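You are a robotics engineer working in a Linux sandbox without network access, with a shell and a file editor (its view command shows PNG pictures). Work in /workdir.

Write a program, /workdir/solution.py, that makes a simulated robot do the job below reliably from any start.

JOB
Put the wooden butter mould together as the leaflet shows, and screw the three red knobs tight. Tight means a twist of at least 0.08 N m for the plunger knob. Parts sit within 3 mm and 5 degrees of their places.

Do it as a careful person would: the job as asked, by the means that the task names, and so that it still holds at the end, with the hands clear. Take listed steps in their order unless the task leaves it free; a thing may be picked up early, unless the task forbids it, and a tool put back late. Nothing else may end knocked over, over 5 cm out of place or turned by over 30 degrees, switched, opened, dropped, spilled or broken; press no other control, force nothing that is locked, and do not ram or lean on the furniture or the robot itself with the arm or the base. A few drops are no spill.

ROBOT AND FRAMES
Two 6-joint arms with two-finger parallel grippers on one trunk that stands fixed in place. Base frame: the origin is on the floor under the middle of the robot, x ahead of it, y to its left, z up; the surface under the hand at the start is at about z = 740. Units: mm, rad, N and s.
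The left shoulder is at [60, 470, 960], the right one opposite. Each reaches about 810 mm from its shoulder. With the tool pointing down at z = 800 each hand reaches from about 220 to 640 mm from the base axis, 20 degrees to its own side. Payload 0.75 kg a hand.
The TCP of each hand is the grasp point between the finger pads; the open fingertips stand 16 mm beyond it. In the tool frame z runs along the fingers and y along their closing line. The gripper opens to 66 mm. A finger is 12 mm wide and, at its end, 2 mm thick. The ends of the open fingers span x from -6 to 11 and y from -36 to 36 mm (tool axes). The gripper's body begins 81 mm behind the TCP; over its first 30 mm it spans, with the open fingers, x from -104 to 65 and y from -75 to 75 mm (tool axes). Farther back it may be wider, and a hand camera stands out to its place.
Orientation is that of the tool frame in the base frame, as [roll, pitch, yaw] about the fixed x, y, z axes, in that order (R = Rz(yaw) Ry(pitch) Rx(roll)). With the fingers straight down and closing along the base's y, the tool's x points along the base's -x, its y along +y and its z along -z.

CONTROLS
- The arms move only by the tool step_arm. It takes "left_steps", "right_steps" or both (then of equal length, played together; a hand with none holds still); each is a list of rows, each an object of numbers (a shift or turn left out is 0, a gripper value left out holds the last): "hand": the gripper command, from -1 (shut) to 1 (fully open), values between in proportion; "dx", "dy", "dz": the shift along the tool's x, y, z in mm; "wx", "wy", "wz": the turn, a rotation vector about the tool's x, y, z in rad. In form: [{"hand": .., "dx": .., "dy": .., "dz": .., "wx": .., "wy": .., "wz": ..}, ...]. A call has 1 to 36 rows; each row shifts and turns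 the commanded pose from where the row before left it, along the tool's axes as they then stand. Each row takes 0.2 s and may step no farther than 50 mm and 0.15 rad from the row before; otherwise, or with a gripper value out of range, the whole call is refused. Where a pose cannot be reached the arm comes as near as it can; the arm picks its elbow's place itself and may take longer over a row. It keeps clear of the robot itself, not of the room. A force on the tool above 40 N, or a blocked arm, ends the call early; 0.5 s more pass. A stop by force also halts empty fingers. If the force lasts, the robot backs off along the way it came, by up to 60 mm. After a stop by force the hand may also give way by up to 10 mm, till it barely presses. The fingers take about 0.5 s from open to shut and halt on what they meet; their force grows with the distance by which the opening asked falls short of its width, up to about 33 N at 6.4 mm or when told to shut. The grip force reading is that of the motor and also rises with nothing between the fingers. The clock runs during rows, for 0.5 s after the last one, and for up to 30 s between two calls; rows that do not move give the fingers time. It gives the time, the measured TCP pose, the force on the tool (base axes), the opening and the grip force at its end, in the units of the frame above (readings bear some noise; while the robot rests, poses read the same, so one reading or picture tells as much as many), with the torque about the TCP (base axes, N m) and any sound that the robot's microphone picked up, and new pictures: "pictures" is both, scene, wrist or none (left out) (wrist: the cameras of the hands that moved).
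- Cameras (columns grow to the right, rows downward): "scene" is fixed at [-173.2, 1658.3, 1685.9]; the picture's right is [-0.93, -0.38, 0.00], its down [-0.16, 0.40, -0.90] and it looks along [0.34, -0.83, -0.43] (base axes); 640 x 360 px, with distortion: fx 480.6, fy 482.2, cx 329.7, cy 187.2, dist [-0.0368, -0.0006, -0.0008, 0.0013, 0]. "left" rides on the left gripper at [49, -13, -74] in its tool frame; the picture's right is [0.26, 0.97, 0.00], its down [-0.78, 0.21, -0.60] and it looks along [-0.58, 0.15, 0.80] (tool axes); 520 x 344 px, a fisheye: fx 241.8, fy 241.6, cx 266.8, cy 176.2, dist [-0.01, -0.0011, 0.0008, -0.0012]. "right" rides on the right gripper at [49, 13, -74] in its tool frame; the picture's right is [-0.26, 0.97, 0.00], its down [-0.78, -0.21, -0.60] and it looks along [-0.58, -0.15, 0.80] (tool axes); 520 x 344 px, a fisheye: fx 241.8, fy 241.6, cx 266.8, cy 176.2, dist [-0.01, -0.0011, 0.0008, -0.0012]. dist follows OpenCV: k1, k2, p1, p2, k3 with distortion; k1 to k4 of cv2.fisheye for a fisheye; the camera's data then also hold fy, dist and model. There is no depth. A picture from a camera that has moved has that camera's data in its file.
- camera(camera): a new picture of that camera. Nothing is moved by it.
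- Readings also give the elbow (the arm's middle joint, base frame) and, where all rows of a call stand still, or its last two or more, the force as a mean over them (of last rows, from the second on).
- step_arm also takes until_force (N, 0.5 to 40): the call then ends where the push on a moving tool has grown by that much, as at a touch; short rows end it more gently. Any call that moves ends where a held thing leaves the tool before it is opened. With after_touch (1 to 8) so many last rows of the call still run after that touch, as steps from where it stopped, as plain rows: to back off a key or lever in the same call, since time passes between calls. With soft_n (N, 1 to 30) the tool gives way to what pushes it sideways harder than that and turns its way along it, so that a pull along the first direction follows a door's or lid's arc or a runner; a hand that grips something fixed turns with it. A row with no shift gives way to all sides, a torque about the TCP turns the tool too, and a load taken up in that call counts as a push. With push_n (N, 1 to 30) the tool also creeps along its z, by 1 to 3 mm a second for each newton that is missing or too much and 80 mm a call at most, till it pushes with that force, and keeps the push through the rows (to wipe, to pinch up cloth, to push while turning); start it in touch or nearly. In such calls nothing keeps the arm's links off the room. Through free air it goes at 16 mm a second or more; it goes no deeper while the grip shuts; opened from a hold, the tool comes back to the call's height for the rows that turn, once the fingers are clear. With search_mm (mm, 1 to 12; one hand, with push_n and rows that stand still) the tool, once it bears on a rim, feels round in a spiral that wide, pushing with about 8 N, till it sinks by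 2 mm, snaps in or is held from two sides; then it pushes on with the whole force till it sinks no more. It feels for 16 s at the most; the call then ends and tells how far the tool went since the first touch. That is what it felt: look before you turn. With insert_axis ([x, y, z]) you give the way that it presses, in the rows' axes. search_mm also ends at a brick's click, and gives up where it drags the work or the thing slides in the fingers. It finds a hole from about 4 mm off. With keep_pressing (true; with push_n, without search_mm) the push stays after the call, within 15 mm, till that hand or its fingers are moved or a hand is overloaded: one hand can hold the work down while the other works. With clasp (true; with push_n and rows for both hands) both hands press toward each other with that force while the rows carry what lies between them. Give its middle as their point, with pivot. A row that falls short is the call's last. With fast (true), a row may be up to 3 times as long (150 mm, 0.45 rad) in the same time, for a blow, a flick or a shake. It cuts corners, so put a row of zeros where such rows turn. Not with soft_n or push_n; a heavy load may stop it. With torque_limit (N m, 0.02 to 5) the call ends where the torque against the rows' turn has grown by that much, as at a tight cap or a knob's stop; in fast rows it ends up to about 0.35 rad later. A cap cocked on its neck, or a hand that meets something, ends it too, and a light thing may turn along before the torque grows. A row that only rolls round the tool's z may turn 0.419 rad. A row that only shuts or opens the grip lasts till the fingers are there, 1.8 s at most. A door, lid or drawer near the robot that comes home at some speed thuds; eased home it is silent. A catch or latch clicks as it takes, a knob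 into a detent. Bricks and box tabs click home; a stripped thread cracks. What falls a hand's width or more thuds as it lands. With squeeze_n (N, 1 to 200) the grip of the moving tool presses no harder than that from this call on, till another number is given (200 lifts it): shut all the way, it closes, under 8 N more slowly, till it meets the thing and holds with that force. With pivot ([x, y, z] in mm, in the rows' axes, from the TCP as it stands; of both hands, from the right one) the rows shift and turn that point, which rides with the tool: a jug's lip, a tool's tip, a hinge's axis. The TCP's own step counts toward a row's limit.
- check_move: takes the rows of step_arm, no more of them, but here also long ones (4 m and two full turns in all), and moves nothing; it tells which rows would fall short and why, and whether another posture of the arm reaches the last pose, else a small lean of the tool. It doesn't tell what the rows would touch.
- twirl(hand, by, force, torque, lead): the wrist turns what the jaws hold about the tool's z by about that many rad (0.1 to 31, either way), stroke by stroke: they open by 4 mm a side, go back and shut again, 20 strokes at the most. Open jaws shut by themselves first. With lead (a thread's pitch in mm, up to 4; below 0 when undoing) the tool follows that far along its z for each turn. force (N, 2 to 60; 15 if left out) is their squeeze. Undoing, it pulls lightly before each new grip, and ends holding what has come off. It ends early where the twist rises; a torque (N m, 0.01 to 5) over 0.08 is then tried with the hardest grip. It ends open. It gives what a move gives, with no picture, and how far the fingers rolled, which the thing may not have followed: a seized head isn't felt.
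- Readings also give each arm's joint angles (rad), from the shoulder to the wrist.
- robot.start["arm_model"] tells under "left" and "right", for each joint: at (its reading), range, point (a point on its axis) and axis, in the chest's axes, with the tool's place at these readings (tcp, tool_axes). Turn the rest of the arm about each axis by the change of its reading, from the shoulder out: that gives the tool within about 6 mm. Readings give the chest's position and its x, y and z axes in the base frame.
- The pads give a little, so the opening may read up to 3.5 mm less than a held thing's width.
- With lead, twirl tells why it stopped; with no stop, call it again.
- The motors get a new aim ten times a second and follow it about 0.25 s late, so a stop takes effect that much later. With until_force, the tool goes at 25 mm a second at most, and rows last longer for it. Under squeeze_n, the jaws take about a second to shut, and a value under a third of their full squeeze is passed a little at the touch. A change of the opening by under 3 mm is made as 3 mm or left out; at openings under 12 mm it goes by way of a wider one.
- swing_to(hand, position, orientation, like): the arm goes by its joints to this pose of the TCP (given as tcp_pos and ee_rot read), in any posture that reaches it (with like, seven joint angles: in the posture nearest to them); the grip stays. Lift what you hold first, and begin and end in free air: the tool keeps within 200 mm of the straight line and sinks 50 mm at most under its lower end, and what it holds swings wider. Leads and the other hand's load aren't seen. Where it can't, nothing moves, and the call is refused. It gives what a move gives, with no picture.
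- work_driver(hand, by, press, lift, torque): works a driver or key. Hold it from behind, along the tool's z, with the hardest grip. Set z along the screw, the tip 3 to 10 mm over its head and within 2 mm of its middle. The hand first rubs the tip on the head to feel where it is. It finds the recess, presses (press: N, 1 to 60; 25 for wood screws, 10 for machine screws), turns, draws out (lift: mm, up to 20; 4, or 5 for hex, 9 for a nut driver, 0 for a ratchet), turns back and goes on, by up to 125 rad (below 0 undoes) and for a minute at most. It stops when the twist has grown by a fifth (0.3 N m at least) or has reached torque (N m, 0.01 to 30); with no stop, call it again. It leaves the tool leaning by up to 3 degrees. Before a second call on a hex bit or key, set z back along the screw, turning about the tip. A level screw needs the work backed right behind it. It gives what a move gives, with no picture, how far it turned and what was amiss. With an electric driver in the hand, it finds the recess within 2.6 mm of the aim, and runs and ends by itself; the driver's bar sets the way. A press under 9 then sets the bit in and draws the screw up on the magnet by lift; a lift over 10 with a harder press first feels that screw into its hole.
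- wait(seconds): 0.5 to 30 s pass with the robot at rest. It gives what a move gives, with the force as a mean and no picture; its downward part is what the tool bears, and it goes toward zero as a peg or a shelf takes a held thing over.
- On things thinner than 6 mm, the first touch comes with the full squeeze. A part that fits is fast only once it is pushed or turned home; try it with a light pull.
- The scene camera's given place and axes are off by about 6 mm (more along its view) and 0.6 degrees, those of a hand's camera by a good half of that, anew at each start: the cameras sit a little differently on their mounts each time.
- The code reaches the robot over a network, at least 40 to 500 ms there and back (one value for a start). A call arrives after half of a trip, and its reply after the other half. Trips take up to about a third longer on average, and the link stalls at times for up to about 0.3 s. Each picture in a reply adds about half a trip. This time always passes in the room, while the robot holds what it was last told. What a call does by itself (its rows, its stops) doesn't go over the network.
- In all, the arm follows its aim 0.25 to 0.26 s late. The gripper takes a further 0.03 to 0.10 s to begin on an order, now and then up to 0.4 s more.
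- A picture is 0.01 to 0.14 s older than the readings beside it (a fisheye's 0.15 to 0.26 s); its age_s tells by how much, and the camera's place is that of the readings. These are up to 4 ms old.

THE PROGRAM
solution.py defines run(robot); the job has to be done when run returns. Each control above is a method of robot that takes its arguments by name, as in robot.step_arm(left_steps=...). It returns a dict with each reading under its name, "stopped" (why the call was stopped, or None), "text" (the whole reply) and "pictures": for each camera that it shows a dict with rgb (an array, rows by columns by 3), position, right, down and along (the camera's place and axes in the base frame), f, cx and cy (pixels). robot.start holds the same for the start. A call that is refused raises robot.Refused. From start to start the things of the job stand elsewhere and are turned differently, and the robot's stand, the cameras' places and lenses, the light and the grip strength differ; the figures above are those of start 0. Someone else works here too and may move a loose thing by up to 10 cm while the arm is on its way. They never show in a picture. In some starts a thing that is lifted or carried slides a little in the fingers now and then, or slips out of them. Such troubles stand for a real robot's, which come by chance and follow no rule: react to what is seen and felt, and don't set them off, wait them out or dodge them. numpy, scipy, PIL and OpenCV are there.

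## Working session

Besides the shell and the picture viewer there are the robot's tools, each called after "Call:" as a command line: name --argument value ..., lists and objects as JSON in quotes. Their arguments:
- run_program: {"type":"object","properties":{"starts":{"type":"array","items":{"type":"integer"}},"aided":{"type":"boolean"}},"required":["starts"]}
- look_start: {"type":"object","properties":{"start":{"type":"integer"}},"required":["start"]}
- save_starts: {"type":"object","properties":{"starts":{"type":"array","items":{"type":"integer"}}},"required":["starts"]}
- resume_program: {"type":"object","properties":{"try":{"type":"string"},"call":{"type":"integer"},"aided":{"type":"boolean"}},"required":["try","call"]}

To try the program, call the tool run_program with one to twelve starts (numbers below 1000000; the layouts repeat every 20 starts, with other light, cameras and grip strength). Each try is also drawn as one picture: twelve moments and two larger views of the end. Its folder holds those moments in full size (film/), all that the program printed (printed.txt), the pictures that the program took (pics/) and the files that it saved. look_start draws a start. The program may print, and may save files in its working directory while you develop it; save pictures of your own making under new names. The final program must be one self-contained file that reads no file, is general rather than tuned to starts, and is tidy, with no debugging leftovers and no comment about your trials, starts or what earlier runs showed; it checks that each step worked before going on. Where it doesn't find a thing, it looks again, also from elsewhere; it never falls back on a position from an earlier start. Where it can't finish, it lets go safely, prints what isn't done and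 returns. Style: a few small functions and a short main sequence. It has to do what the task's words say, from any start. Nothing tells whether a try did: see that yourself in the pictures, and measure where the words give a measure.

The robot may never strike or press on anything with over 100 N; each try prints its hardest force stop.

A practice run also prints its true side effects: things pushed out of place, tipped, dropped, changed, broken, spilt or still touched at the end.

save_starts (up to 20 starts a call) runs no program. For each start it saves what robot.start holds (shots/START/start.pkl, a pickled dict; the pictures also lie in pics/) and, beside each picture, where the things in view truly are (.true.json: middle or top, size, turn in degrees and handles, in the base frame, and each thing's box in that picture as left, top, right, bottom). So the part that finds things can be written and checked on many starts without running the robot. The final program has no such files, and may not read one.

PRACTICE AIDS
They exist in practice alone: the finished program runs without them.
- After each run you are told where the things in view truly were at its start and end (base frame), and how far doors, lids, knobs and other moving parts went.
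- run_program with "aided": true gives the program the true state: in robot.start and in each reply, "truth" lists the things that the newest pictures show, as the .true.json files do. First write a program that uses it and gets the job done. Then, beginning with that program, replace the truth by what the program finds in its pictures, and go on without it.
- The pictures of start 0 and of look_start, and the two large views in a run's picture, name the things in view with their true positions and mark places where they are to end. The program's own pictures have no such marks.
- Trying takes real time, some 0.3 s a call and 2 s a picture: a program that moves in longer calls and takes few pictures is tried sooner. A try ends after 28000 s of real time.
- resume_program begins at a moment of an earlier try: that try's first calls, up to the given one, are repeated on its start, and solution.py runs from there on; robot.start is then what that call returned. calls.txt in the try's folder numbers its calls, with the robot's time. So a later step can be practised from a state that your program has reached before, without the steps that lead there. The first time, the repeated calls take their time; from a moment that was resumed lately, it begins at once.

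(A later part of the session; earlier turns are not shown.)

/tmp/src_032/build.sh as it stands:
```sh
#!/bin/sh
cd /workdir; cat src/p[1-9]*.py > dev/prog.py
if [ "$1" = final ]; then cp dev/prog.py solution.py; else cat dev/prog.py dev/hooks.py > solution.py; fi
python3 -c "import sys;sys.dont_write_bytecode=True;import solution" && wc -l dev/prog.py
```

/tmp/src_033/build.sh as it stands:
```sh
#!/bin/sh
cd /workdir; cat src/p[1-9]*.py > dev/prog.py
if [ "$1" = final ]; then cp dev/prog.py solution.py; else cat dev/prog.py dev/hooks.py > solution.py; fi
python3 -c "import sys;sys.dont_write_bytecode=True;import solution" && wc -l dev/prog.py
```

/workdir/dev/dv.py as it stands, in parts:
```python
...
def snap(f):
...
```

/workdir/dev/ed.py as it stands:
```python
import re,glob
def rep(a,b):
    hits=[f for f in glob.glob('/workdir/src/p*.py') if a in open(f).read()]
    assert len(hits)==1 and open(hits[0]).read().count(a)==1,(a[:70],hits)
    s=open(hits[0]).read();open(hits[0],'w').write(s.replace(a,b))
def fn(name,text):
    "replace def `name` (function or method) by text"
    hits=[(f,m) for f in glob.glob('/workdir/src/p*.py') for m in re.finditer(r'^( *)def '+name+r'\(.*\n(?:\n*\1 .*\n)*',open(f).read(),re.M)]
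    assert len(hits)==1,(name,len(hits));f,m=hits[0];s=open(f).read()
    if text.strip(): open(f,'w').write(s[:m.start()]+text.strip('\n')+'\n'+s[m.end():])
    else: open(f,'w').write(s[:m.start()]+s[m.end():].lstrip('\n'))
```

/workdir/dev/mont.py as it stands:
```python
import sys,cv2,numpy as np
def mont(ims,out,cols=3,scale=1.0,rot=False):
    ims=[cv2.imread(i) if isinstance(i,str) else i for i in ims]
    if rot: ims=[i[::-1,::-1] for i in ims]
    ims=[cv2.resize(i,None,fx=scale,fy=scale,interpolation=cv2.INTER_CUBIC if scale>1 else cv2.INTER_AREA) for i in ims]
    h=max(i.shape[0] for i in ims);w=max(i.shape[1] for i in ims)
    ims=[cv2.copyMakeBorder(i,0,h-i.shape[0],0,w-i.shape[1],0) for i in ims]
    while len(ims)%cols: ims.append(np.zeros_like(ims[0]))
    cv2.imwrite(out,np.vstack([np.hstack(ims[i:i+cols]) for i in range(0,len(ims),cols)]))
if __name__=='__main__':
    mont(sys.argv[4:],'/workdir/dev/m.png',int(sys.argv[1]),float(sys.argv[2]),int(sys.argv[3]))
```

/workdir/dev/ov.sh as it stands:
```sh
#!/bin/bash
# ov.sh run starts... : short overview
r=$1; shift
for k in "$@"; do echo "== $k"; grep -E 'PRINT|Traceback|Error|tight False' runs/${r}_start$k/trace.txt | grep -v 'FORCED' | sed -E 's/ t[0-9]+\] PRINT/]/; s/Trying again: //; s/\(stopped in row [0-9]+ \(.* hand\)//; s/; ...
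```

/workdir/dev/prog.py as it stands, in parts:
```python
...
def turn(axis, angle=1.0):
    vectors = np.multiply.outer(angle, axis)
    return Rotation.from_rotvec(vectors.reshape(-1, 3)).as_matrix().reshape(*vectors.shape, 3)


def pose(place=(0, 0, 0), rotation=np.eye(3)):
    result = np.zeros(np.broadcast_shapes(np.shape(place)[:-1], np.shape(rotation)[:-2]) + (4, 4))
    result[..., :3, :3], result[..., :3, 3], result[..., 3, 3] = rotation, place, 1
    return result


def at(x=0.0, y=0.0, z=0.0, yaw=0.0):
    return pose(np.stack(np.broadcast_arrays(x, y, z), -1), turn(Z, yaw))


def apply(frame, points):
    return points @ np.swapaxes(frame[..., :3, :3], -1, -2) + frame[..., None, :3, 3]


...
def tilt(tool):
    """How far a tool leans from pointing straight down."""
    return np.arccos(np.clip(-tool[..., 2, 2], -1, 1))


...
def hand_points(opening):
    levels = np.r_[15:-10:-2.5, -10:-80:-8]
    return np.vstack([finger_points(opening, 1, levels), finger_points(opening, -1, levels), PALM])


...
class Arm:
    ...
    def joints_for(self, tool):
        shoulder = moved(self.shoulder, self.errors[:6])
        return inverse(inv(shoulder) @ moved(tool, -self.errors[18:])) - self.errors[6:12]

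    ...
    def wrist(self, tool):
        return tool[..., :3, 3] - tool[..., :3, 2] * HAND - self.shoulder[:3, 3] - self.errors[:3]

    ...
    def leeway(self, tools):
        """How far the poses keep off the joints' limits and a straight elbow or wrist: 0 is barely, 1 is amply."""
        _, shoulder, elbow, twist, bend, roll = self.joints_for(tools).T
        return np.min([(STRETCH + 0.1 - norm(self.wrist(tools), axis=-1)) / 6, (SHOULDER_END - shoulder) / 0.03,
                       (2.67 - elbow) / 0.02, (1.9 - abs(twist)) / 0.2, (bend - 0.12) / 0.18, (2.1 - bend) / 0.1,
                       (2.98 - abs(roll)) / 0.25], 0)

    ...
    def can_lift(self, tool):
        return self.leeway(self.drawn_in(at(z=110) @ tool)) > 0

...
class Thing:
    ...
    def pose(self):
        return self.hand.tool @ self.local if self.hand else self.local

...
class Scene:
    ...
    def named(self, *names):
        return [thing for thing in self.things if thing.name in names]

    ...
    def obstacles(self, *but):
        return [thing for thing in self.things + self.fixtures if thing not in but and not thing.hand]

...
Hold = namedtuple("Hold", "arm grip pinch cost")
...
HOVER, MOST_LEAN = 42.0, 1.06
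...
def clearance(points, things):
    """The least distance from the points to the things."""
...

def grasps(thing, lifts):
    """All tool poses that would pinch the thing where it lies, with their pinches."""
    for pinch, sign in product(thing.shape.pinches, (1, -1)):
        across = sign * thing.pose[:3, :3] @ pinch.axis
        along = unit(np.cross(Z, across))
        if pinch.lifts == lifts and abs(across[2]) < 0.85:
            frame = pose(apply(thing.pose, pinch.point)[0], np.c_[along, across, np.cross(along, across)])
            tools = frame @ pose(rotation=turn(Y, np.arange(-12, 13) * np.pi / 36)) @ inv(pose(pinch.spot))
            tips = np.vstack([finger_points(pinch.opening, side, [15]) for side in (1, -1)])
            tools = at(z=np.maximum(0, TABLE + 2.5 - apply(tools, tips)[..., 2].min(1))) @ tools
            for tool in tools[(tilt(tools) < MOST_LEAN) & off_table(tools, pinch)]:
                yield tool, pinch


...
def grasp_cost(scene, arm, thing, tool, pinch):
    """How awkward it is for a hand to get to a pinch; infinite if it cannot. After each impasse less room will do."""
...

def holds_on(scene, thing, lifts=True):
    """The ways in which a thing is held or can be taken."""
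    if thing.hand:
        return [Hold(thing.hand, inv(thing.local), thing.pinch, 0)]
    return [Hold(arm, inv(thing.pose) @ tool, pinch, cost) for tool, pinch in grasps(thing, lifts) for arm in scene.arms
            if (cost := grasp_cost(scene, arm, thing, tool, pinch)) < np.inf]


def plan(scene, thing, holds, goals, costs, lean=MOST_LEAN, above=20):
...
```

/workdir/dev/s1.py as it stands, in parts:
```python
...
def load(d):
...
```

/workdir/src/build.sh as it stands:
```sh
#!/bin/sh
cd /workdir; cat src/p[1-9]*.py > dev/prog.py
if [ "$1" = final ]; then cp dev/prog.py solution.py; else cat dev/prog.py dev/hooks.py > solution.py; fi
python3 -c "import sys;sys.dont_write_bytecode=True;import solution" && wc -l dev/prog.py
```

View /workdir/runs/034_start101/film.png

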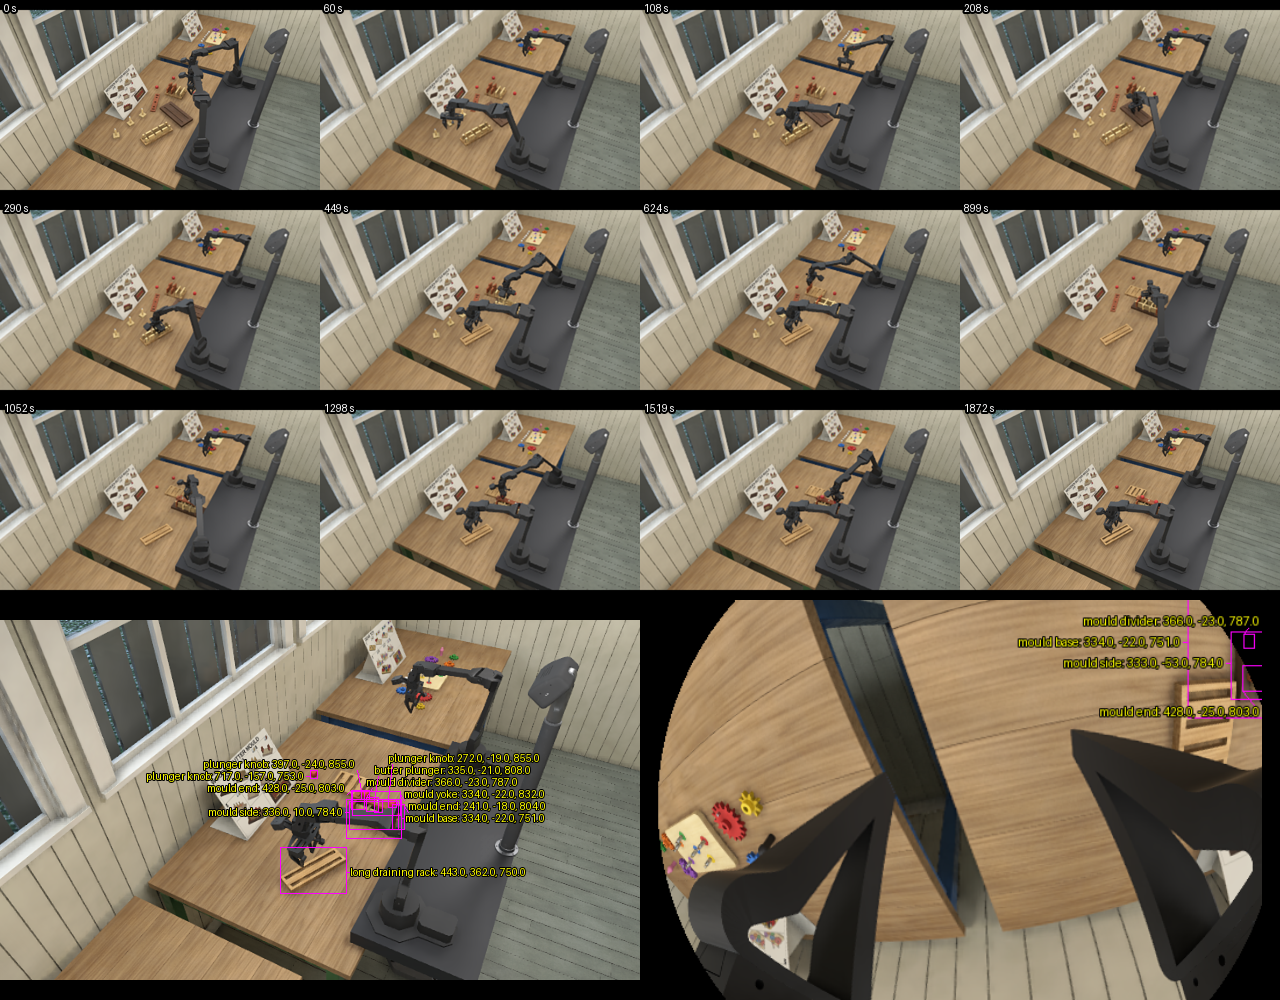

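```bash
cd /workdir/dev; ls ../runs/034_start101 ../runs/034_start101/pics | head -20; ls ../runs/034_start101/pics | wc -l; tail -n +1040 ../runs/034_start101/calls.txt | cut -c1-150 | head -8; cat fk.sh; wc -l fake.py; python3 - <<'E'
from dv import *
f=[f for f in sorted(glob.glob('../runs/032_start61/snap_*_adv.pkl')) if snap(f)[1]==12][0]
s=snap(f)[0];k=[t for t in s.named('knob') if not t.support][0];arm=s.arms[1]
print(f,k.pose[:3,3],arm.errors[:12]*[1,1,1,*[57.3]*9], [(t.name,t.pose[:3,3]) for t in s.fixtures])
print(len(holds_on(s,k)),len(holds_on(s,k,False)))
R=[]
for tool,p in grasps(k,True):
    way=np.array([tool, tool @ at(z=-HOVER), at(z=25) @ tool]);l=arm.leeway(way)
    if l.min()>-1.5:
        pts=apply(way[:2], hand_points(p.opening))
        R.append((l[0],f"tilt {np.degrees(tilt(tool)):.0f} cost {p.cost} leeway {l} j {arm.joints_for(tool)} r {norm(arm.wrist(tool)):.0f} lift {arm.can_lift(tool)} space {clearance(pts,s.obstacles(k)):.1f} self {clearance(pts,[k]):.1f}"))
for r in sorted(R,reverse=True)[:14]: print(r[1])
E
```

```text
../runs/034_start101:
calls.txt
film
film.png
pics
printed.txt
solution.py

../runs/034_start101/pics:
000_left.json
000_left.png
000_right.json
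000_right.png
000_scene.json
000_scene.png
011_left.json
011_left.png
017_left.json
017_left.png
023_left.json
174
1040 1676.6 s swing_to
1041 1677.8 s step_arm
1042 1678.8 s step_arm
1043 1695.7 s step_arm
1044 1697.0 s step_arm
1045 1698.1 s swing_to
1046 1705.5 s step_arm
1047 1706.6 s swing_to
#!/bin/bash
cd /workdir/dev; printf '%s\n' "$@" | xargs -P2 -n2 python3 fake.py 2>/tmp/fk.err | sort -n > /tmp/fk.out; head -20 /tmp/fk.err | cut -c1-150
echo clean: $(grep -v '!' /tmp/fk.out | grep -c 'OK$') of $(wc -l < /tmp/fk.out); grep -E '!|FAIL' /tmp/fk.out | cut -c1-${W:-330} | head -14
71 fake.py
../runs/032_start61/snap_0979_adv.pkl [ 718.56 -157.52  740.  ] [-1.36 -3.76  2.59  0.01 -0.19 -0.03  0.13  0.2   0.44  0.61 -1.95 -1.89] [('trunk', array([  0.,   0., 740.])), ('leaflet', array([870.07, 139.04, 740.  ]))]
2 0
tilt 55 cost 1 leeway [0.57 0.4  0.68] j [ 0.4   1.17  0.9   0.9   0.22 -0.97] r 568 lift True space 7.3 self 4.8
tilt 55 cost 1 leeway [0.49 0.3  0.6 ] j [ 0.48  1.17  0.9  -0.87  0.21  0.98] r 568 lift True space 4.6 self 5.3
tilt 50 cost 1 leeway [0.1  0.69 1.35] j [ 0.48  1.19  0.8  -0.43  0.33  0.54] r 577 lift True space 4.6 self 5.2
tilt 50 cost 1 leeway [0.02 0.76 1.4 ] j [ 0.41  1.19  0.8   0.45  0.34 -0.52] r 578 lift True space 7.3 self 4.5
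tilt 55 cost 0 leeway [-0.04  0.3   0.58] j [ 0.48  1.19  0.88 -0.87  0.21  0.98] r 570 lift True space 5.8 self 5.1
tilt 55 cost 0 leeway [-0.11  0.4   0.66] j [ 0.4   1.19  0.87  0.9   0.22 -0.97] r 571 lift True space 8.3 self 5.0
tilt 50 cost 0 leeway [-0.63  0.65  1.29] j [ 0.48  1.21  0.79 -0.43  0.33  0.54] r 579 lift True space 5.4 self 5.0
tilt 45 cost 1 leeway [-0.66  1.32  0.82] j [ 0.48  1.21  0.73 -0.27  0.47 -2.76] r 584 lift True space -5.1 self 5.1
tilt 50 cost 0 leeway [-0.7   0.72  1.22] j [ 0.41  1.21  0.78  0.45  0.34 -0.52] r 579 lift True space 8.0 self 5.1
tilt 45 cost 1 leeway [-0.73  1.26  0.71] j [0.41 1.21 0.72 0.28 0.47 2.78] r 584 lift True space -5.1 self 4.6
tilt 45 cost 1 leeway [-1.3   1.51  0.52] j [ 0.48  1.23  0.67 -0.25  0.5   0.36] r 588 lift True space 9.1 self 5.1
tilt 45 cost 1 leeway [-1.38  1.56  0.44] j [ 0.41  1.23  0.66  0.26  0.51 -0.33] r 589 lift True space 9.1 self 4.7
```

```bash
cd /workdir/dev; python3 - <<'E'
import pickle,glob
s=pickle.load(open(glob.glob('../shots/*/start.pkl')[0],'rb'))
m=s['arm_model']['right']
print([j['range'] for j in (m['joints'] if 'joints' in m else m)])
E
sed -n '/^# Sections through a finger/,$p' ../src/p2_shapes.py; grep -n "TIPS\b" ../src/p2_shapes.py | head -3; grep -A4 "^def all_round" ../src/p2_shapes.py; grep "SHOULDER_END\|1\.2[0-9]* - shoulder" /tmp/src_031/p3_arm.py
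```

```text
# Sections through a finger in the tool frame: z, x and y of both inner corners, outer y; y counts from the pad.
FINGER = np.array([(15, -1.5, 0, 9, 0, 2), (-20, -13.7, 3.5, 16, 3.5, 17.5), (-40, -21, 5.5, 20, 5.5, 22),
                   (-52, -25, 6.5, 30.5, 8.2, 23), (-60, -22, 6.5, 31, 8.3, 23), (-80, -12, 6.5, 19, 8.5, 23)])
# Points of the hand's body: the fingers' rail, the bracket on one side and the camera on the other.
PALM = np.vstack([grid(np.linspace(-35, 35, 6), np.linspace(-75, 75, 13), [-81]), grid((-35, 35), (-75, 75), [-111]),
                  grid(np.linspace(-105, -49, 5), np.linspace(-24, 24, 5), [-95]), grid([-114], (-24, 24), [-117]),
                  grid([35, 50, 65], np.linspace(-35, 35, 6), [-68])])


def finger_points(opening, side, levels):
    """The corners of one finger's sections at these levels of the tool's z."""
    sections = np.array([np.interp(levels, FINGER[::-1, 0], column[::-1]) for column in FINGER.T]).T
    return (sections[:, [[1, 2, 0], [3, 4, 0], [1, 5, 0], [3, 5, 0]]].reshape(-1, 3) + opening / 2 * Y) * (1, side, 1)


@cache
def hand_points(opening):
    levels = np.r_[15:-10:-2.5, -10:-80:-8]
    return np.vstack([finger_points(opening, 1, levels), finger_points(opening, -1, levels), PALM])


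@cache
def hand_corners(opening):
    return hand_points(opening)[ConvexHull(hand_points(opening)).vertices]


def symmetries(shape):
    """The turns about its upright axis that leave a shape as it is."""
    return at(yaw=np.linspace(0, 2 * np.pi, shape.symmetry, endpoint=False))


def fingers_shape(opening):
    """The lines of the fingers that stand out in their own camera's picture."""
    lines = np.vstack([edge((-24.5, 6.4, -50), (-1.1, -0.1, 14.9), -Y, -Z, 1.5),
                       edge((-1.1, -0.1, 14.9), (8.8, -0.1, 14.9), -Y, Z, 0.7),
                       edge((8.8, 2.0, 14.9), (15.8, 17.1, -20), X, Y, 1.0)])
    lines[:, 0, 1] += opening / 2
    return Shape("black", np.vstack([lines, lines * (1, -1, 1)]), [])


9:PADS, TIPS = (3, 0, 8), (3.5, 0, 12)
77:                for x, z, axis, width, cost in tabs for extra, spot in ((0, PADS), (0.8, TIPS))]
109:    pinches = [*all_round(58, 16, 34), *all_round(70, 16, 34, cost=0.6, spot=TIPS),
def all_round(height, width, opening, **options):
    """Pinches across an upright cylinder."""
    return [Pinch(height * Z, axis, width, opening, **options) for axis in circle(1)[:12]]


FOREARM, HAND, STRETCH, SHOULDER_END = 300.0, 199.85, 597.0, 1.215
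        return np.min([(STRETCH + 0.1 - norm(self.wrist(tools), axis=-1)) / 6, (SHOULDER_END - shoulder) / 0.03,
            joints[1] = min(joints[1], SHOULDER_END)Traceback (most recent call last):
  File "<stdin>", line 4, in <module>
TypeError: string indices must be integers, not 'str'
```

```bash
cd /workdir/dev; cat fake.py | cut -c1-260
```

```text
"kinematic dry run of the job logic with perfect perception"
from dv import *
import json
class Fake:
    class Refused(Exception):pass
    def __init__(s):
        s.start=pickle.load(open('/workdir/shots/0/start.pkl','rb'));s.op={'left':66,'right':66};s.rows=0;s.calls=0
        s.T={h:pose(s.start[h+'_tcp_pos'],Rotation.from_euler('xyz',s.start[h+'_ee_rot']).as_matrix()) for h in s.op}
    def reply(s):
        r={'stopped':None,'text':'','pictures':{}};s.calls+=1
        for h,T in s.T.items(): r.update({h+'_tcp_pos':T[:3,3],h+'_ee_rot':Rotation.from_matrix(T[:3,:3]).as_euler('xyz'),h+'_opening':s.op[h],h+'_ft_force':[0,0,0],h+"_ft_torque":[0,0,0],h+'_joint angles':np.insert(inverse(at(-60,-470 if h=='left' else 470,-9
        return r
    def step_arm(s,**k):
        for h in s.op:
            for w in k.get(h+'_steps',[]):
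                v=np.array([w.get(n,0) for n in('dx','dy','dz','wx','wy','wz')],float);assert norm(v[:3])<=50 and (norm(v[3:])<=.15 or len(w)==1)
                s.T[h]=s.T[h]@moved(pose(),v);s.rows+=1
                q=inverse(at(-60,-470 if h=='left' else 470,-960)@s.T[h]);assert q[1]<1.225 and abs(q[5])<3.03 and q[4]>.08 and q[2]>.4,q
                if 'hand' in w:s.op[h]=33*(w['hand']+1) or s.width
        return s.reply()
    def swing_to(s,hand,position,orientation,like): s.T[hand]=pose(position,Rotation.from_euler('xyz',orientation).as_matrix());return s.reply()
    def twirl(s,**k): return s.reply()
def layout(k):
    T={}
    src=[json.load(open(f'/workdir/shots/{k}/pics/000_{c}.true.json'))['things'] for c in('scene','left','right')]
    f=f'/workdir/dev/truth{k}.pkl'
    if os.path.exists(f):src.append(pickle.load(open(f,'rb')))
    for t in sum(src,[]):
        if t['name'] in NAME:T[NAME[t['name']],tuple(t['centre'][:2])]=at(*t['centre'][:2],round(t['foot_top_z'][0]),np.radians(t['yaw']))
    D={}
    for (n,_),P in T.items():D.setdefault(n,[]).append(P)
    if 'long rack' not in D:D['long rack']=[at(z=-8)@(D['side'][0]+D['side'][1])/2]
    return D
def go(k,tweak=None,seed=0):
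    R=Fake();D=layout(k);out=[];rg=np.random.default_rng(seed);prog.RANDOM=rg
    if tweak:tweak(D)
    W=at(400)@at(*rg.normal(0,2,2),0,rg.normal(0,.005))@at(-400) if seed else pose()
    def mt(scene,views):
        stock(scene)
        for t in scene.things:t.local=D[t.name].pop() if D[t.name] else at(300,-400,740);t.lost=False
        b=scene.named('base')[0]
        L=Thing('leaflet',at(800,b.pose[1,3]+40,TABLE))
        if os.path.exists(f'/workdir/dev/leaf{k}.pkl'):L.local=pickle.load(open(f'/workdir/dev/leaf{k}.pkl','rb'))@at(100)
        else:
            while min(room(L.extent,L.pose,t) for t in scene.things)<25:L.local=at(5)@L.local
        scene.fixtures.append(L)
        for t in scene.things+[L]:t.local=W@t.local
        if seed:
            for a in scene.arms:a.errors[:12]=rg.normal(size=12)*a.SPREAD[:12]*.9
        go.scene=scene
    def tk(scene,m):
        R.width=m.pinch.width;out.append(f"{m.thing.name[:2]}{m.arm.name[0].upper()}{np.degrees(tilt(m.thing.pose@m.grip)):.0f}"+('' if m.goal[2,3]>741 else '~' if not m.pinch.lifts else '_'));_take(scene,m)
        if m.thing.name=='base':out[-1]+='(%d,%d,%d)'%(*m.goal[:2,3],np.degrees(gap(m.thing.pose,m.goal)[5]))
    def low(arm,tip,goal,*a,**k):arm.follow(np.array([goal@inv(tip)]));return 0
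    def ident(scene,views,t):
        for p in scene.group(t.support or t):p.lost=False
        if not views:out.append('NOVIEW')
        return True
    def st(arm,knob,tool):_stroke(arm,knob,tool);return True
    prog.map_table=mt;prog.take=tk;prog.ease=low;prog.lead_for=lambda *a:np.zeros(6);Scene.measure=lambda *a:True;prog.View=lambda *a:None;Arm.picture=lambda s:None;prog.find_camera=lambda *a:True
    prog.reverses=lambda *a:False;prog.look=lambda *a:None;prog.check_standing=prog.check_held=prog.tighten=lambda *a:True;prog.identify=ident;prog.takes_thread=prog.goes_home;prog.run_down=st
    prog.print=lambda *a:out.append('OK' if 'together' in a[0] else '!'+str(a[0])[:60])
    t0=time.time()
    try:prog.run(R)
    except Exception as e:
        out.append('FAIL '+repr(e))
        if not isinstance(e,(Mishap,Unfinished)):import traceback;traceback.print_exc()
    print(k,seed,round(time.time()-t0),R.calls,R.rows,' '.join(out),flush=True)
_take=prog.take;_stroke=prog.run_down
if __name__=='__main__':
    for k in sys.argv[1:]:go(int(k)%100,seed=int(k)//100)
```

```bash
cd /workdir/dev; python3 - <<'E'
from dv import *
E=[]
for d in sorted(glob.glob('../runs/03[0-3]_start??')):
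    f=sorted(glob.glob(d+'/snap_*_adv.pkl'))
    if len(f)>20: E+=[a.errors[:12] for a in snap(f[-1])[0].arms]
E=np.array(E);np.set_printoptions(precision=3);print(len(E));print(E.mean(0));print(E.std(0));print(E.min(0));print(E.max(0))
E
cd ../src; PYTHONPATH=../dev python3 - <<'E'
from ed import *
rep('''def grasps(thing, lifts):
    """All tool poses that would pinch the thing where it lies, with their pinches."""''','''def grasps(thing, lifts, short=0):
    """All tool poses that would pinch the thing where it lies, or stop so far short of that, with their pinches."""''')
rep('''            tools = frame @ pose(rotation=turn(Y, np.arange(-12, 13) * np.pi / 36)) @ inv(pose(pinch.spot))
''','''            tools = frame @ pose(rotation=turn(Y, np.arange(-12, 13) * np.pi / 36)) @ inv(pose(pinch.spot + short * Z))
''')
fn('holds_on','''def holds_on(scene, thing, lifts=True):
    """The ways in which a thing is held or can be taken. After each impasse a shallower pinch will do."""
    if thing.hand:
        return [Hold(thing.hand, inv(thing.local), thing.pinch, 0)]
    return [Hold(arm, inv(thing.pose) @ tool, pinch, cost + short) for short in 2.3 * np.arange(scene.impasses + 1)
            for tool, pinch in grasps(thing, lifts, short) for arm in scene.arms
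            if (cost := grasp_cost(scene, arm, thing, tool, pinch)) < np.inf]
''')
E
./build.sh; awk 'length>120' *.py; cd ../dev; sed -i "s/^        go.scene=scene/        for a in scene.arms:a.errors[7]+=float(os.environ.get('SH',0))\n        go.scene=scene/" fake.py; SH=-0.05 timeout 500 ./fk.sh {0..19}
```

```text
12
[-1.051 -0.26   0.354 -0.002  0.     0.001  0.004 -0.001 -0.001 -0.014  0.006  0.   ]
[1.203 1.844 1.032 0.003 0.006 0.001 0.012 0.006 0.005 0.041 0.019 0.029]
[-3.567 -3.323 -1.149 -0.006 -0.01  -0.001 -0.015 -0.009 -0.011 -0.065 -0.03  -0.043]
[0.38  3.386 2.094 0.005 0.009 0.003 0.022 0.012 0.005 0.063 0.04  0.035]
1834 dev/prog.py
Traceback (most recent call last):
  File "/workdir/dev/fake.py", line 65, in go
    try:prog.run(R)
        ~~~~~~~~^^^
  File "/workdir/dev/prog.py", line 1827, in run
    persist(scene, steps[0][1])
    ~~~~~~~^^^^^^^^^^^^^^^^^^^^
  File "/workdir/dev/prog.py", line 1801, in persist
    find_lost(scene)
    ~~~~~~~~~^^^^^^^
  File "/workdir/dev/prog.py", line 1388, in find_lost
    locate(scene, thing)
    ~~~~~~^^^^^^^^^^^^^^
  File "/workdir/dev/prog.py", line 1377, in locate
    orient(scene, look_around(scene, thing.pose), thing)
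    ~~~~~~^^^^^^^^^^^^^^^^^^^^^^^^^^^^^^^^^^^^^^^^^^^^^^
  File "/workdir/dev/prog.py", line 1009, in orient
    confirm(scene, views, [knob], [(knob.pose, ASTRAY)] + [(place, np.array([4, 4, 2, 0, 0, 0.3])) for place in places])
    ~~~~~~~^^^^^^^^^^^^^^^^^^^^^^^^^^^^^^^^^^^^^^^^^^^^^^^^^^^^^^^^^^^^^^^^^^^^^^^^^^^^^^^^^^^^^^^^^^^^^^^^^^^^^^^^^^^^^
  File "/workdir/dev/prog.py", line 999, in confirm
clean: 17 of 20
0 0 28 585 2912 baL0~(309,-44,0) siL0 siL5 diR0 diR0 enR5 enR5 plL0 plL30_ plL15 !Trying again: no hand can bring the plunger to its place. plL55_ plL0 yoL25~ yoL0 knR0 knR0 knR45_ knR0 OK
1 0 19 478 2247 baL0~(332,-20,27) siL0 siL0 diR0 diR0 enR0 enR15 plL20 plL20 plL25 yoL25~ yoL0 knR0 knR0 !Trying again: no hand can bring the knob to its place. FAIL AttributeError("'NoneType' object has no attribute 'camera'")
3 0 27 537 2569 baL0~(309,-41,36) siL5 siL0 diR0 diR10 enR20 enR30_ enR5 plL10 plL0 plL35_ plL0 yoL10~ yoL0 knR0 knR5_ knR0 !Trying again: no hand can bring the knob to its place. FAIL AttributeError("'NoneType' object has no attribute 'camera'")
```

```bash
cd /workdir/dev; sed -i "s/prog.reverses=lambda \*a:False;/prog.orient=prog.reverses=lambda *a:False;/" fake.py; for s in -0.03 -0.05; do W=600 SH=$s timeout 250 ./fk.sh 1 3 | sed 's/Trying again: no hand can bring the//g'; done; rm -rf /tmp/src_035; cp -r ../src /tmp/src_035; cp ../runs/034_start101/solution.py /workdir/dev/final_034.py
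```

```text
clean: 1 of 2
1 0 21 554 2756 baL0~(332,-20,27) siL0 siL0 diR0 diR0 enR0 enR15 plL20 plL20 plL25 yoL25~ yoL0 knR0 knR0 ! knob to its place. knR50_ knR0 OK
clean: 0 of 2
1 0 23 585 2931 baL0~(332,-20,27) siL0 siL0 diR0 diR0 enR0 enR15 plL20 plL20 plL25 yoL25~ yoL0 knR0 knR0 ! knob to its place. ! knob to its place. knR50_ knR0 OK
3 0 31 647 3299 baL0~(309,-41,36) siL5 siL0 diR0 diR10 enR20 enR30_ enR5 plL10 plL0 plL35_ plL0 yoL10~ yoL0 knR0 knR5_ knR0 ! knob to its place. ! knob to its place. knL55_ knL0 OK
```

Call:
run_program --starts '[101,81,83,80]' --aided true

```text
start 101: the program ran to its end; ended at 1886 s after 1181 calls; force stops 0; side effects: none; picture: runs/035_start101/film.png
truly, at the start (base frame, mm): mould base middle [404.0, 88.0, 751.0], turned -24.0 degrees; mould side middle [425.0, 371.0, 776.0], turned -117.0 degrees; mould side middle [462.0, 352.0, 776.0], turned -117.0 degrees; mould divider middle [457.0, -169.0, 772.0], turned -89.0 degrees; mould divider middle [501.0, -169.0, 772.0], turned -89.0 degrees; mould end middle [545.0, -168.0, 788.0], turned -89.0 degrees; mould end middle [589.0, -168.0, 788.0], turned -89.0 degrees; butter plunger middle [691.0, 351.0, 785.0], turned 68.0 degrees; butter plunger middle [722.0, 510.0, 785.0], turned 131.0 degrees; butter plunger middle [652.0, 225.0, 785.0], turned -8.0 degrees; mould yoke middle [631.0, 36.0, 746.0], turned -73.0 degrees; plunger knob middle [358.0, -231.0, 753.0], turned 153.0 degrees; plunger knob middle [636.0, -361.0, 753.0], turned 78.0 degrees; plunger knob middle [717.0, -157.0, 753.0], turned 147.0 degrees; short draining rack middle [523.0, -168.0, 750.0], turned -89.0 degrees; long draining rack middle [444.0, 361.0, 750.0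], turned -117.0 degrees
truly, at the end (base frame, mm): mould base middle [333.0, -20.0, 751.0], turned -2.0 degrees; mould side middle [334.0, 11.0, 784.0], turned 178.0 degrees; mould side middle [332.0, -51.0, 784.0], turned 178.0 degrees; mould divider middle [364.0, -21.0, 788.0], turned -92.0 degrees; mould divider middle [302.0, -19.0, 787.0], turned -92.0 degrees; mould end middle [427.0, -23.0, 803.0], turned 88.0 degrees; mould end middle [241.0, -17.0, 803.0], turned -92.0 degrees; butter plunger middle [271.0, -18.0, 808.0], turned 87.0 degrees; butter plunger middle [333.0, -20.0, 808.0], turned 85.0 degrees; butter plunger middle [396.0, -22.0, 808.0], turned -2.0 degrees; mould yoke middle [333.0, -20.0, 832.0], turned -2.0 degrees; plunger knob middle [396.0, -22.0, 855.0], turned -170.0 degrees; plunger knob middle [271.0, -18.0, 855.0], turned 126.0 degrees; plunger knob middle [333.0, -20.0, 855.0], turned -89.0 degrees; long draining rack middle [444.0, 361.0, 750.0], turned -117.0 degrees

start 81: the program ran to its end; ended at 2075 s after 1346 calls; force stops 0; side effects: none; picture: runs/035_start81/film.png
truly, at the start (base frame, mm): mould base middle [404.0, 88.0, 751.0], turned -24.0 degrees; mould side middle [425.0, 371.0, 776.0], turned -117.0 degrees; mould side middle [462.0, 352.0, 776.0], turned -117.0 degrees; mould divider middle [457.0, -169.0, 772.0], turned -89.0 degrees; mould divider middle [501.0, -169.0, 772.0], turned -89.0 degrees; mould end middle [545.0, -168.0, 788.0], turned -89.0 degrees; mould end middle [589.0, -168.0, 788.0], turned -89.0 degrees; butter plunger middle [691.0, 351.0, 785.0], turned 68.0 degrees; butter plunger middle [722.0, 510.0, 785.0], turned 131.0 degrees; butter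 plunger middle [652.0, 225.0, 785.0], turned -8.0 degrees; mould yoke middle [631.0, 36.0, 746.0], turned -73.0 degrees; plunger knob middle [358.0, -231.0, 753.0], turned 153.0 degrees; plunger knob middle [636.0, -361.0, 753.0], turned 78.0 degrees; plunger knob middle [717.0, -157.0, 753.0], turned 147.0 degrees; short draining rack middle [523.0, -168.0, 750.0], turned -89.0 degrees
truly, at the end (base frame, mm): mould base middle [328.0, -21.0, 751.0], turned -1.0 degrees; mould side middle [328.0, 10.0, 784.0], turned 179.0 degrees; mould side middle [327.0, -53.0, 784.0], turned 179.0 degrees; mould divider middle [359.0, -21.0, 788.0], turned -91.0 degrees; mould divider middle [296.0, -21.0, 787.0], turned -91.0 degrees; mould end middle [420.0, -22.0, 803.0], turned -91.0 degrees; mould end middle [234.0, -20.0, 803.0], turned 89.0 degrees; butter plunger middle [265.0, -20.0, 808.0], turned 89.0 degrees; butter plunger middle [327.0, -21.0, 808.0], turned 86.0 degrees; butter plunger middle [389.0, -22.0, 808.0], turned -1.0 degrees; mould yoke middle [326.0, -21.0, 832.0], turned -1.0 degrees; plunger knob middle [389.0, -22.0, 855.0], turned -158.0 degrees; plunger knob middle [265.0, -20.0, 855.0], turned 161.0 degrees; plunger knob middle [327.0, -21.0, 855.0], turned 171.0 degrees; long draining rack middle [443.0, 361.0, 750.0], turned -117.0 degrees

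start 83: the program ran to its end; ended at 2120 s after 1521 calls; force stops 1, the hardest at 40 N; side effects: none; picture: runs/035_start83/film.png
truly, at the start (base frame, mm): mould base middle [465.0, 175.0, 751.0], turned 29.0 degrees; mould side middle [481.0, 504.0, 776.0], turned -90.0 degrees; mould side middle [523.0, 504.0, 776.0], turned -90.0 degrees; mould divider middle [477.0, -98.0, 772.0], turned -76.0 degrees; mould divider middle [520.0, -87.0, 772.0], turned -76.0 degrees; mould end middle [562.0, -77.0, 788.0], turned -76.0 degrees; mould end middle [605.0, -66.0, 788.0], turned -76.0 degrees; butter plunger middle [751.0, 548.0, 785.0], turned 29.0 degrees; butter plunger middle [631.0, 593.0, 785.0], turned -83.0 degrees; butter plunger middle [286.0, 385.0, 785.0], turned 136.0 degrees; mould yoke middle [670.0, 292.0, 746.0], turned -87.0 degrees; plunger knob middle [466.0, -262.0, 753.0], turned -127.0 degrees; plunger knob middle [621.0, -265.0, 753.0], turned -59.0 degrees; plunger knob middle [698.0, 120.0, 753.0], turned 101.0 degrees; short draining rack middle [541.0, -82.0, 750.0], turned -76.0 degrees; long draining rack middle [502.0, 504.0, 750.0], turned -90.0 degrees
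truly, at the end (base frame, mm): mould base middle [313.0, -44.0, 751.0], turned 66.0 degrees; mould side middle [284.0, -31.0, 784.0], turned 66.0 degrees; mould side middle [342.0, -57.0, 784.0], turned 66.0 degrees; mould divider middle [325.0, -15.0, 787.0], turned 156.0 degrees; mould divider middle [300.0, -73.0, 788.0], turned 156.0 degrees; mould end middle [350.0, 42.0, 803.0], turned -24.0 degrees; mould end middle [276.0, -129.0, 803.0], turned -24.0 degrees; butter plunger middle [313.0, -44.0, 808.0], turned -27.0 degrees; butter plunger middle [289.0, -101.0, 808.0], turned 156.0 degrees; butter plunger middle [339.0, 13.0, 808.0], turned 65.0 degrees; mould yoke middle [313.0, -44.0, 832.0], turned -114.0 degrees; plunger knob middle [339.0, 13.0, 855.0], turned -92.0 degrees; plunger knob middle [289.0, -101.0, 855.0], turned -20.0 degrees; plunger knob middle [313.0, -44.0, 855.0], turned -6.0 degrees; long draining rack middle [502.0, 504.0, 750.0], turned -90.0 degrees

start 80: the program ran to its end; ended at 2262 s after 1439 calls; force stops 0; side effects: none; picture: runs/035_start80/film.png
truly, at the start (base frame, mm): mould base middle [441.0, 52.0, 751.0], turned -115.0 degrees; mould side middle [506.0, 407.0, 776.0], turned -92.0 degrees; mould side middle [548.0, 406.0, 776.0], turned -92.0 degrees; mould divider middle [454.0, -195.0, 772.0], turned -90.0 degrees; mould divider middle [498.0, -195.0, 772.0], turned -90.0 degrees; mould end middle [542.0, -195.0, 788.0], turned -90.0 degrees; mould end middle [586.0, -195.0, 788.0], turned -90.0 degrees; butter plunger middle [776.0, 238.0, 785.0], turned 130.0 degrees; butter plunger middle [744.0, 402.0, 785.0], turned 43.0 degrees; butter plunger middle [265.0, 278.0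, 785.0], turned 157.0 degrees; mould yoke middle [636.0, 101.0, 746.0], turned 80.0 degrees; plunger knob middle [325.0, -223.0, 753.0], turned 53.0 degrees; plunger knob middle [404.0, -339.0, 753.0], turned 37.0 degrees; plunger knob middle [654.0, -72.0, 753.0], turned 169.0 degrees; short draining rack middle [520.0, -195.0, 750.0], turned -90.0 degrees
truly, at the end (base frame, mm): mould base middle [294.0, -34.0, 751.0], turned -112.0 degrees; mould side middle [323.0, -45.0, 784.0], turned -112.0 degrees; mould side middle [265.0, -21.0, 784.0], turned -112.0 degrees; mould divider middle [282.0, -62.0, 788.0], turned 158.0 degrees; mould divider middle [305.0, -4.0, 788.0], turned 158.0 degrees; mould end middle [259.0, -120.0, 803.0], turned 158.0 degrees; mould end middle [328.0, 53.0, 803.0], turned -22.0 degrees; butter plunger middle [294.0, -33.0, 808.0], turned -25.0 degrees; butter plunger middle [317.0, 25.0, 808.0], turned -22.0 degrees; butter plunger middle [271.0, -90.0, 808.0], turned 158.0 degrees; mould yoke middle [294.0, -33.0, 832.0], turned 68.0 degrees; plunger knob middle [271.0, -90.0, 855.0], turned 15.0 degrees; plunger knob middle [317.0, 25.0, 855.0], turned 60.0 degrees; plunger knob middle [294.0, -33.0, 855.0], turned 175.0 degrees; long draining rack middle [527.0, 407.0, 750.0], turned -92.0 degrees; short draining rack middle [520.0, -195.0, 750.0], turned -90.0 degrees
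```

```bash
cd /workdir; dev/ov.sh 035 101 81 83 80 2>&1 | cut -c1-520;  for k in 101 81; do echo == $k; grep -v "^\[[0-9]* t[0-9]*\]      *m " runs/035_start$k/trace.txt | grep -v "  look\|twist" | awk '/take \(.knob.*\[ ?7[12]/{p=1} /no hand/{print} p{print; if(++n>26)exit}' | cut -c1-170; done
```

```text
== 101
[972] no hand can bring the knob to its place. [1177] The mould is together and its knobs are tight. 
== 81
[963] the knob sits askew in the fingers. [1342] The mould is together and its knobs are tight. 
== 83
[147] the left arm stopped : the force on the tool passed its limit at 40 N (the readings are from after the s [542] the left arm stopped : the held thing left the tool [1517] The mould is together and its knobs are tight. 
== 80
[1219] the knob sits askew in the fingers. [1435] The mould is together and its knobs are tight. 
== 101
[972 t1509] PRINT Trying again: no hand can bring the knob to its place.
[1009 t1591] take ('knob', 'right', array([ 719.89, -155.77,  738.9 ]), 'tilt', 50, 'goal', array([ 560., -330.,  740.]))
[1016 t1611]        l [-23.93  -6.3   35.03   1.69  -2.61   0.1 ] Fz 5.0 lead [  1.  -7. -12. -37.  -4.  30.]
[1017 t1612]        l [-28.74  -8.09  25.91   0.21  -0.36   0.55] Fz 4.7 lead [  1.  -8. -13.  12.   4. -15.]
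[1018 t1614]        l [-25.84  -6.33  19.72   0.1   -0.19   0.65] Fz 4.4 lead [ -3.  -7. -18.  21.   2. -25.]
[1019 t1615]        l [-22.11  -7.43  19.22   0.06  -0.03   0.63] Fz 4.2 lead [ -3. -11. -11.   7.  -2. -12.]
[1020 t1616]        l [-17.76  -5.04  15.07   0.16  -0.12   0.64] Fz 2.9 lead [ -4.  -9. -15.  21.   1. -27.]
[1021 t1617]        l [-12.9   -5.18  11.31  -0.07   0.05   1.11] Fz 4.0 lead [ -2.  -4. -21.  -8.   1.  10.]
[1022 t1618]        l [-8.13 -6.64  7.36  0.14  0.01 -0.34] Fz 4.7 lead [  4.  -4. -25.  -7.   7.   6.]
[1023 t1619]        l [-6.72 -2.41  6.73  0.22 -0.   -0.5 ] Fz 4.0 lead [  4.  -7. -18.  -7.   3.   4.]
[1024 t1620]        l [-6.   -2.18  5.2   0.25  0.   -0.58] Fz 4.2 lead [  4.  -5. -22.  -2.   5.  -3.]
[1025 t1621]        l [-4.77 -0.7   4.31  0.26 -0.08 -0.49] Fz 3.9 lead [  2.  -5. -21.   0.   5.  -4.]
[1026 t1622]        l [-3.25  0.2   3.1   0.24 -0.15 -0.41] Fz 4.5 lead [  1.  -8. -16.   1.   4.  -4.]
[1027 t1623]        l [-2.98  0.67  0.36  0.15 -0.06 -0.27] Fz 3.6 lead [ -2.  -8. -18.   2.   4.  -5.]
[1028 t1624]        l [-0.4   1.41  1.65  0.21 -0.12 -0.27] Fz 4.6 lead [ -4. -10.  -9.   1.  -4.  -5.]
[1029 t1625]        l [ 0.22 -0.79  0.1   0.16  0.02 -0.27] Fz 2.9 lead [ -3. -12.   9. -12. -10.   8.]
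[1029 t1625]   eased 0.1 in 14 Fz 2.9 [ 0.22 -0.79  0.1   0.16  0.02 -0.27]
[1030 t1627]   took 30.8 [ 0.05  0.    0.1  -0.    0.03 -0.  ]
[1037 t1641]        l [-0.06 -1.62 12.69 -0.38 -0.09 -0.03] Fz 3.9 lead [  1.  -3. -19.  10.   3.  -5.]
[1038 t1642]        l [ 0.5  -0.77  6.16 -0.43 -0.11 -0.16] Fz 3.6 lead [  2.  -3. -18.  10.   4.  -6.]
[1039 t1643]        l [ 0.93 -0.22  4.21 -0.42 -0.3  -0.21] Fz 3.1 lead [  2.  -1. -18.   9.   6.  -5.]
[1040 t1644]        l [ 1.13  0.3   1.8  -0.21 -0.22  0.04] Fz 3.8 lead [ 3. -7. -9.  8.  0. -5.]
[1041 t1646]        l [ 1.31  0.17  1.13 -0.25 -0.31  0.15] Fz 4.0 lead [ 2. -5. -7.  9.  2. -6.]
[1042 t1646]        l [ 1.5   0.29  1.25 -0.21 -0.53  0.3 ] Fz 2.9 lead [ 2. -2. -7.  6.  5. -2.]
[1043 t1648]        l [ 1.75  0.53  1.49 -0.12 -0.62  0.3 ] Fz 2.9 lead [ 1.  0. -7.  2.  9. -1.]
[1044 t1649]        l [ 0.03  1.07  1.57  0.27 -0.28  0.52] Fz 6.8 lead [ 1.  2. -7. -3.  4. -2.]
[1044 t1649]   eased 1.6 in 8 Fz 6.8 [ 0.03  1.07  1.57  0.27 -0.28  0.52]
[1044 t1649] release knob
== 81
[1177 t1791] take ('knob', 'right', array([ 718.28, -155.77,  740.  ]), 'tilt', 50, 'goal', array([ 560., -300.,  740.]))
[1184 t1808]        l [-26.55 -14.69  27.92  -0.17  -1.04   0.02] Fz 5.2 lead [ -3.  -4. -24.  23.   9. -17.]
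[1185 t1808]        l [-22.91 -12.38  21.95   0.12  -0.67   0.12] Fz 4.1 lead [ -2.  -5. -19.   6.  -0.  -4.]
[1186 t1810]        l [-18.77 -10.29  16.27   0.2   -0.58   0.11] Fz 3.7 lead [ -2.  -6. -21.  -7.   2.   7.]
[1187 t1811]        l [-12.98  -7.39  13.68   0.24  -0.75   0.25] Fz 3.9 lead [ -2.  -6. -21. -22.   2.  24.]
[1188 t1812]        l [-9.12 -6.69  7.73  0.15 -0.46 -0.13] Fz 4.5 lead [ -1.  -8. -16.   4.  -2.  -7.]
[1189 t1813]        l [-5.51 -5.69  8.15  0.14 -0.82 -0.22] Fz 3.4 lead [  1.  -9. -14.   1.   1.  -0.]
[1190 t1814]        l [-6.2  -4.07  7.43  0.07 -0.81 -0.14] Fz 3.1 lead [  2.  -9. -12.  -2.   2.   5.]
[1191 t1815]        l [-6.32 -3.    4.97 -0.09 -0.64 -0.12] Fz 3.5 lead [  1.  -9. -13.   9.  -2.  -6.]
[1192 t1816]        l [-5.   -2.22  4.16 -0.15 -0.67  0.  ] Fz 3.8 lead [  0.  -7. -17.   4.   0.   1.]
[1193 t1817]        l [-4.46 -1.79  3.8  -0.13 -0.67  0.05] Fz 3.8 lead [ -0.   0. -29.  -3.   5.   8.]
[1194 t1818]        l [-3.02 -0.97  2.09 -0.04 -0.62  0.02] Fz 4.2 lead [ -1.  -1. -28.  -4.   6.   6.]
[1195 t1819]        l [-1.32  0.07  0.33 -0.02 -0.61  0.09] Fz 4.1 lead [ -2.  -3. -26.  -6.   6.   9.]
[1196 t1820]        l [-4.81 -1.62 -6.14 -0.36  0.12  0.08] Fz 1.0 lead [ -3.  -2. -13.  -1.   2.   3.]
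[1196 t1820]   eased -0.1 in 13 Fz 1.0 [-4.81 -1.62 -6.14 -0.36  0.12  0.08]
[1197 t1822]   took 30.2 [-7.9   0.   -0.17  0.   -0.28 -0.  ]
[1204 t1836]        l [ 1.52  0.74 12.7  -0.34  0.02 -0.35] Fz 2.5 lead [ -3.  -9.   1.  15.   2. -10.]
[1205 t1836]        l [ 0.04  0.46  7.84 -0.04 -0.01 -0.16] Fz 3.3 lead [-3. -7. -0. 11. -1. -6.]
[1206 t1838]        l [ 0.11 -1.    5.39 -0.02 -0.18 -0.17] Fz 1.9 lead [-1. -3. -4. 11. -1. -3.]
[1207 t1839]        l [-0.25 -1.24  1.83 -0.11  0.   -0.32] Fz 3.9 lead [ 1. -3. -5. 12. -1. -5.]
[1208 t1840]        l [ 0.21 -0.82  2.33  0.05  0.   -0.47] Fz 6.2 lead [ 4.  2. -8. 10. -3. -6.]
[1208 t1840]   BLOCKED 2.3 in 5 Fz 6.2 [ 0.21 -0.82  2.33  0.05  0.   -0.47]
[1208 t1840] release knob
[1211 t1846] advance knob
[1211 t1846] take ('knob', 'right', array([ 560.21, -300.82,  740.  ]), 'tilt', 0, 'goal', array([326.96, -20.53, 842.  ]))
[1218 t1858]        l [ 0.43  1.26 32.04 -0.29  0.27 -0.17] Fz 2.2 lead [ -1. -13.  13.   4.  -7.  -2.]
[1219 t1859]        l [-1.58  0.54 26.42 -0.31  0.32 -0.17] Fz 2.8 lead [-3. -6.  6.  4. -8. -4.]
```

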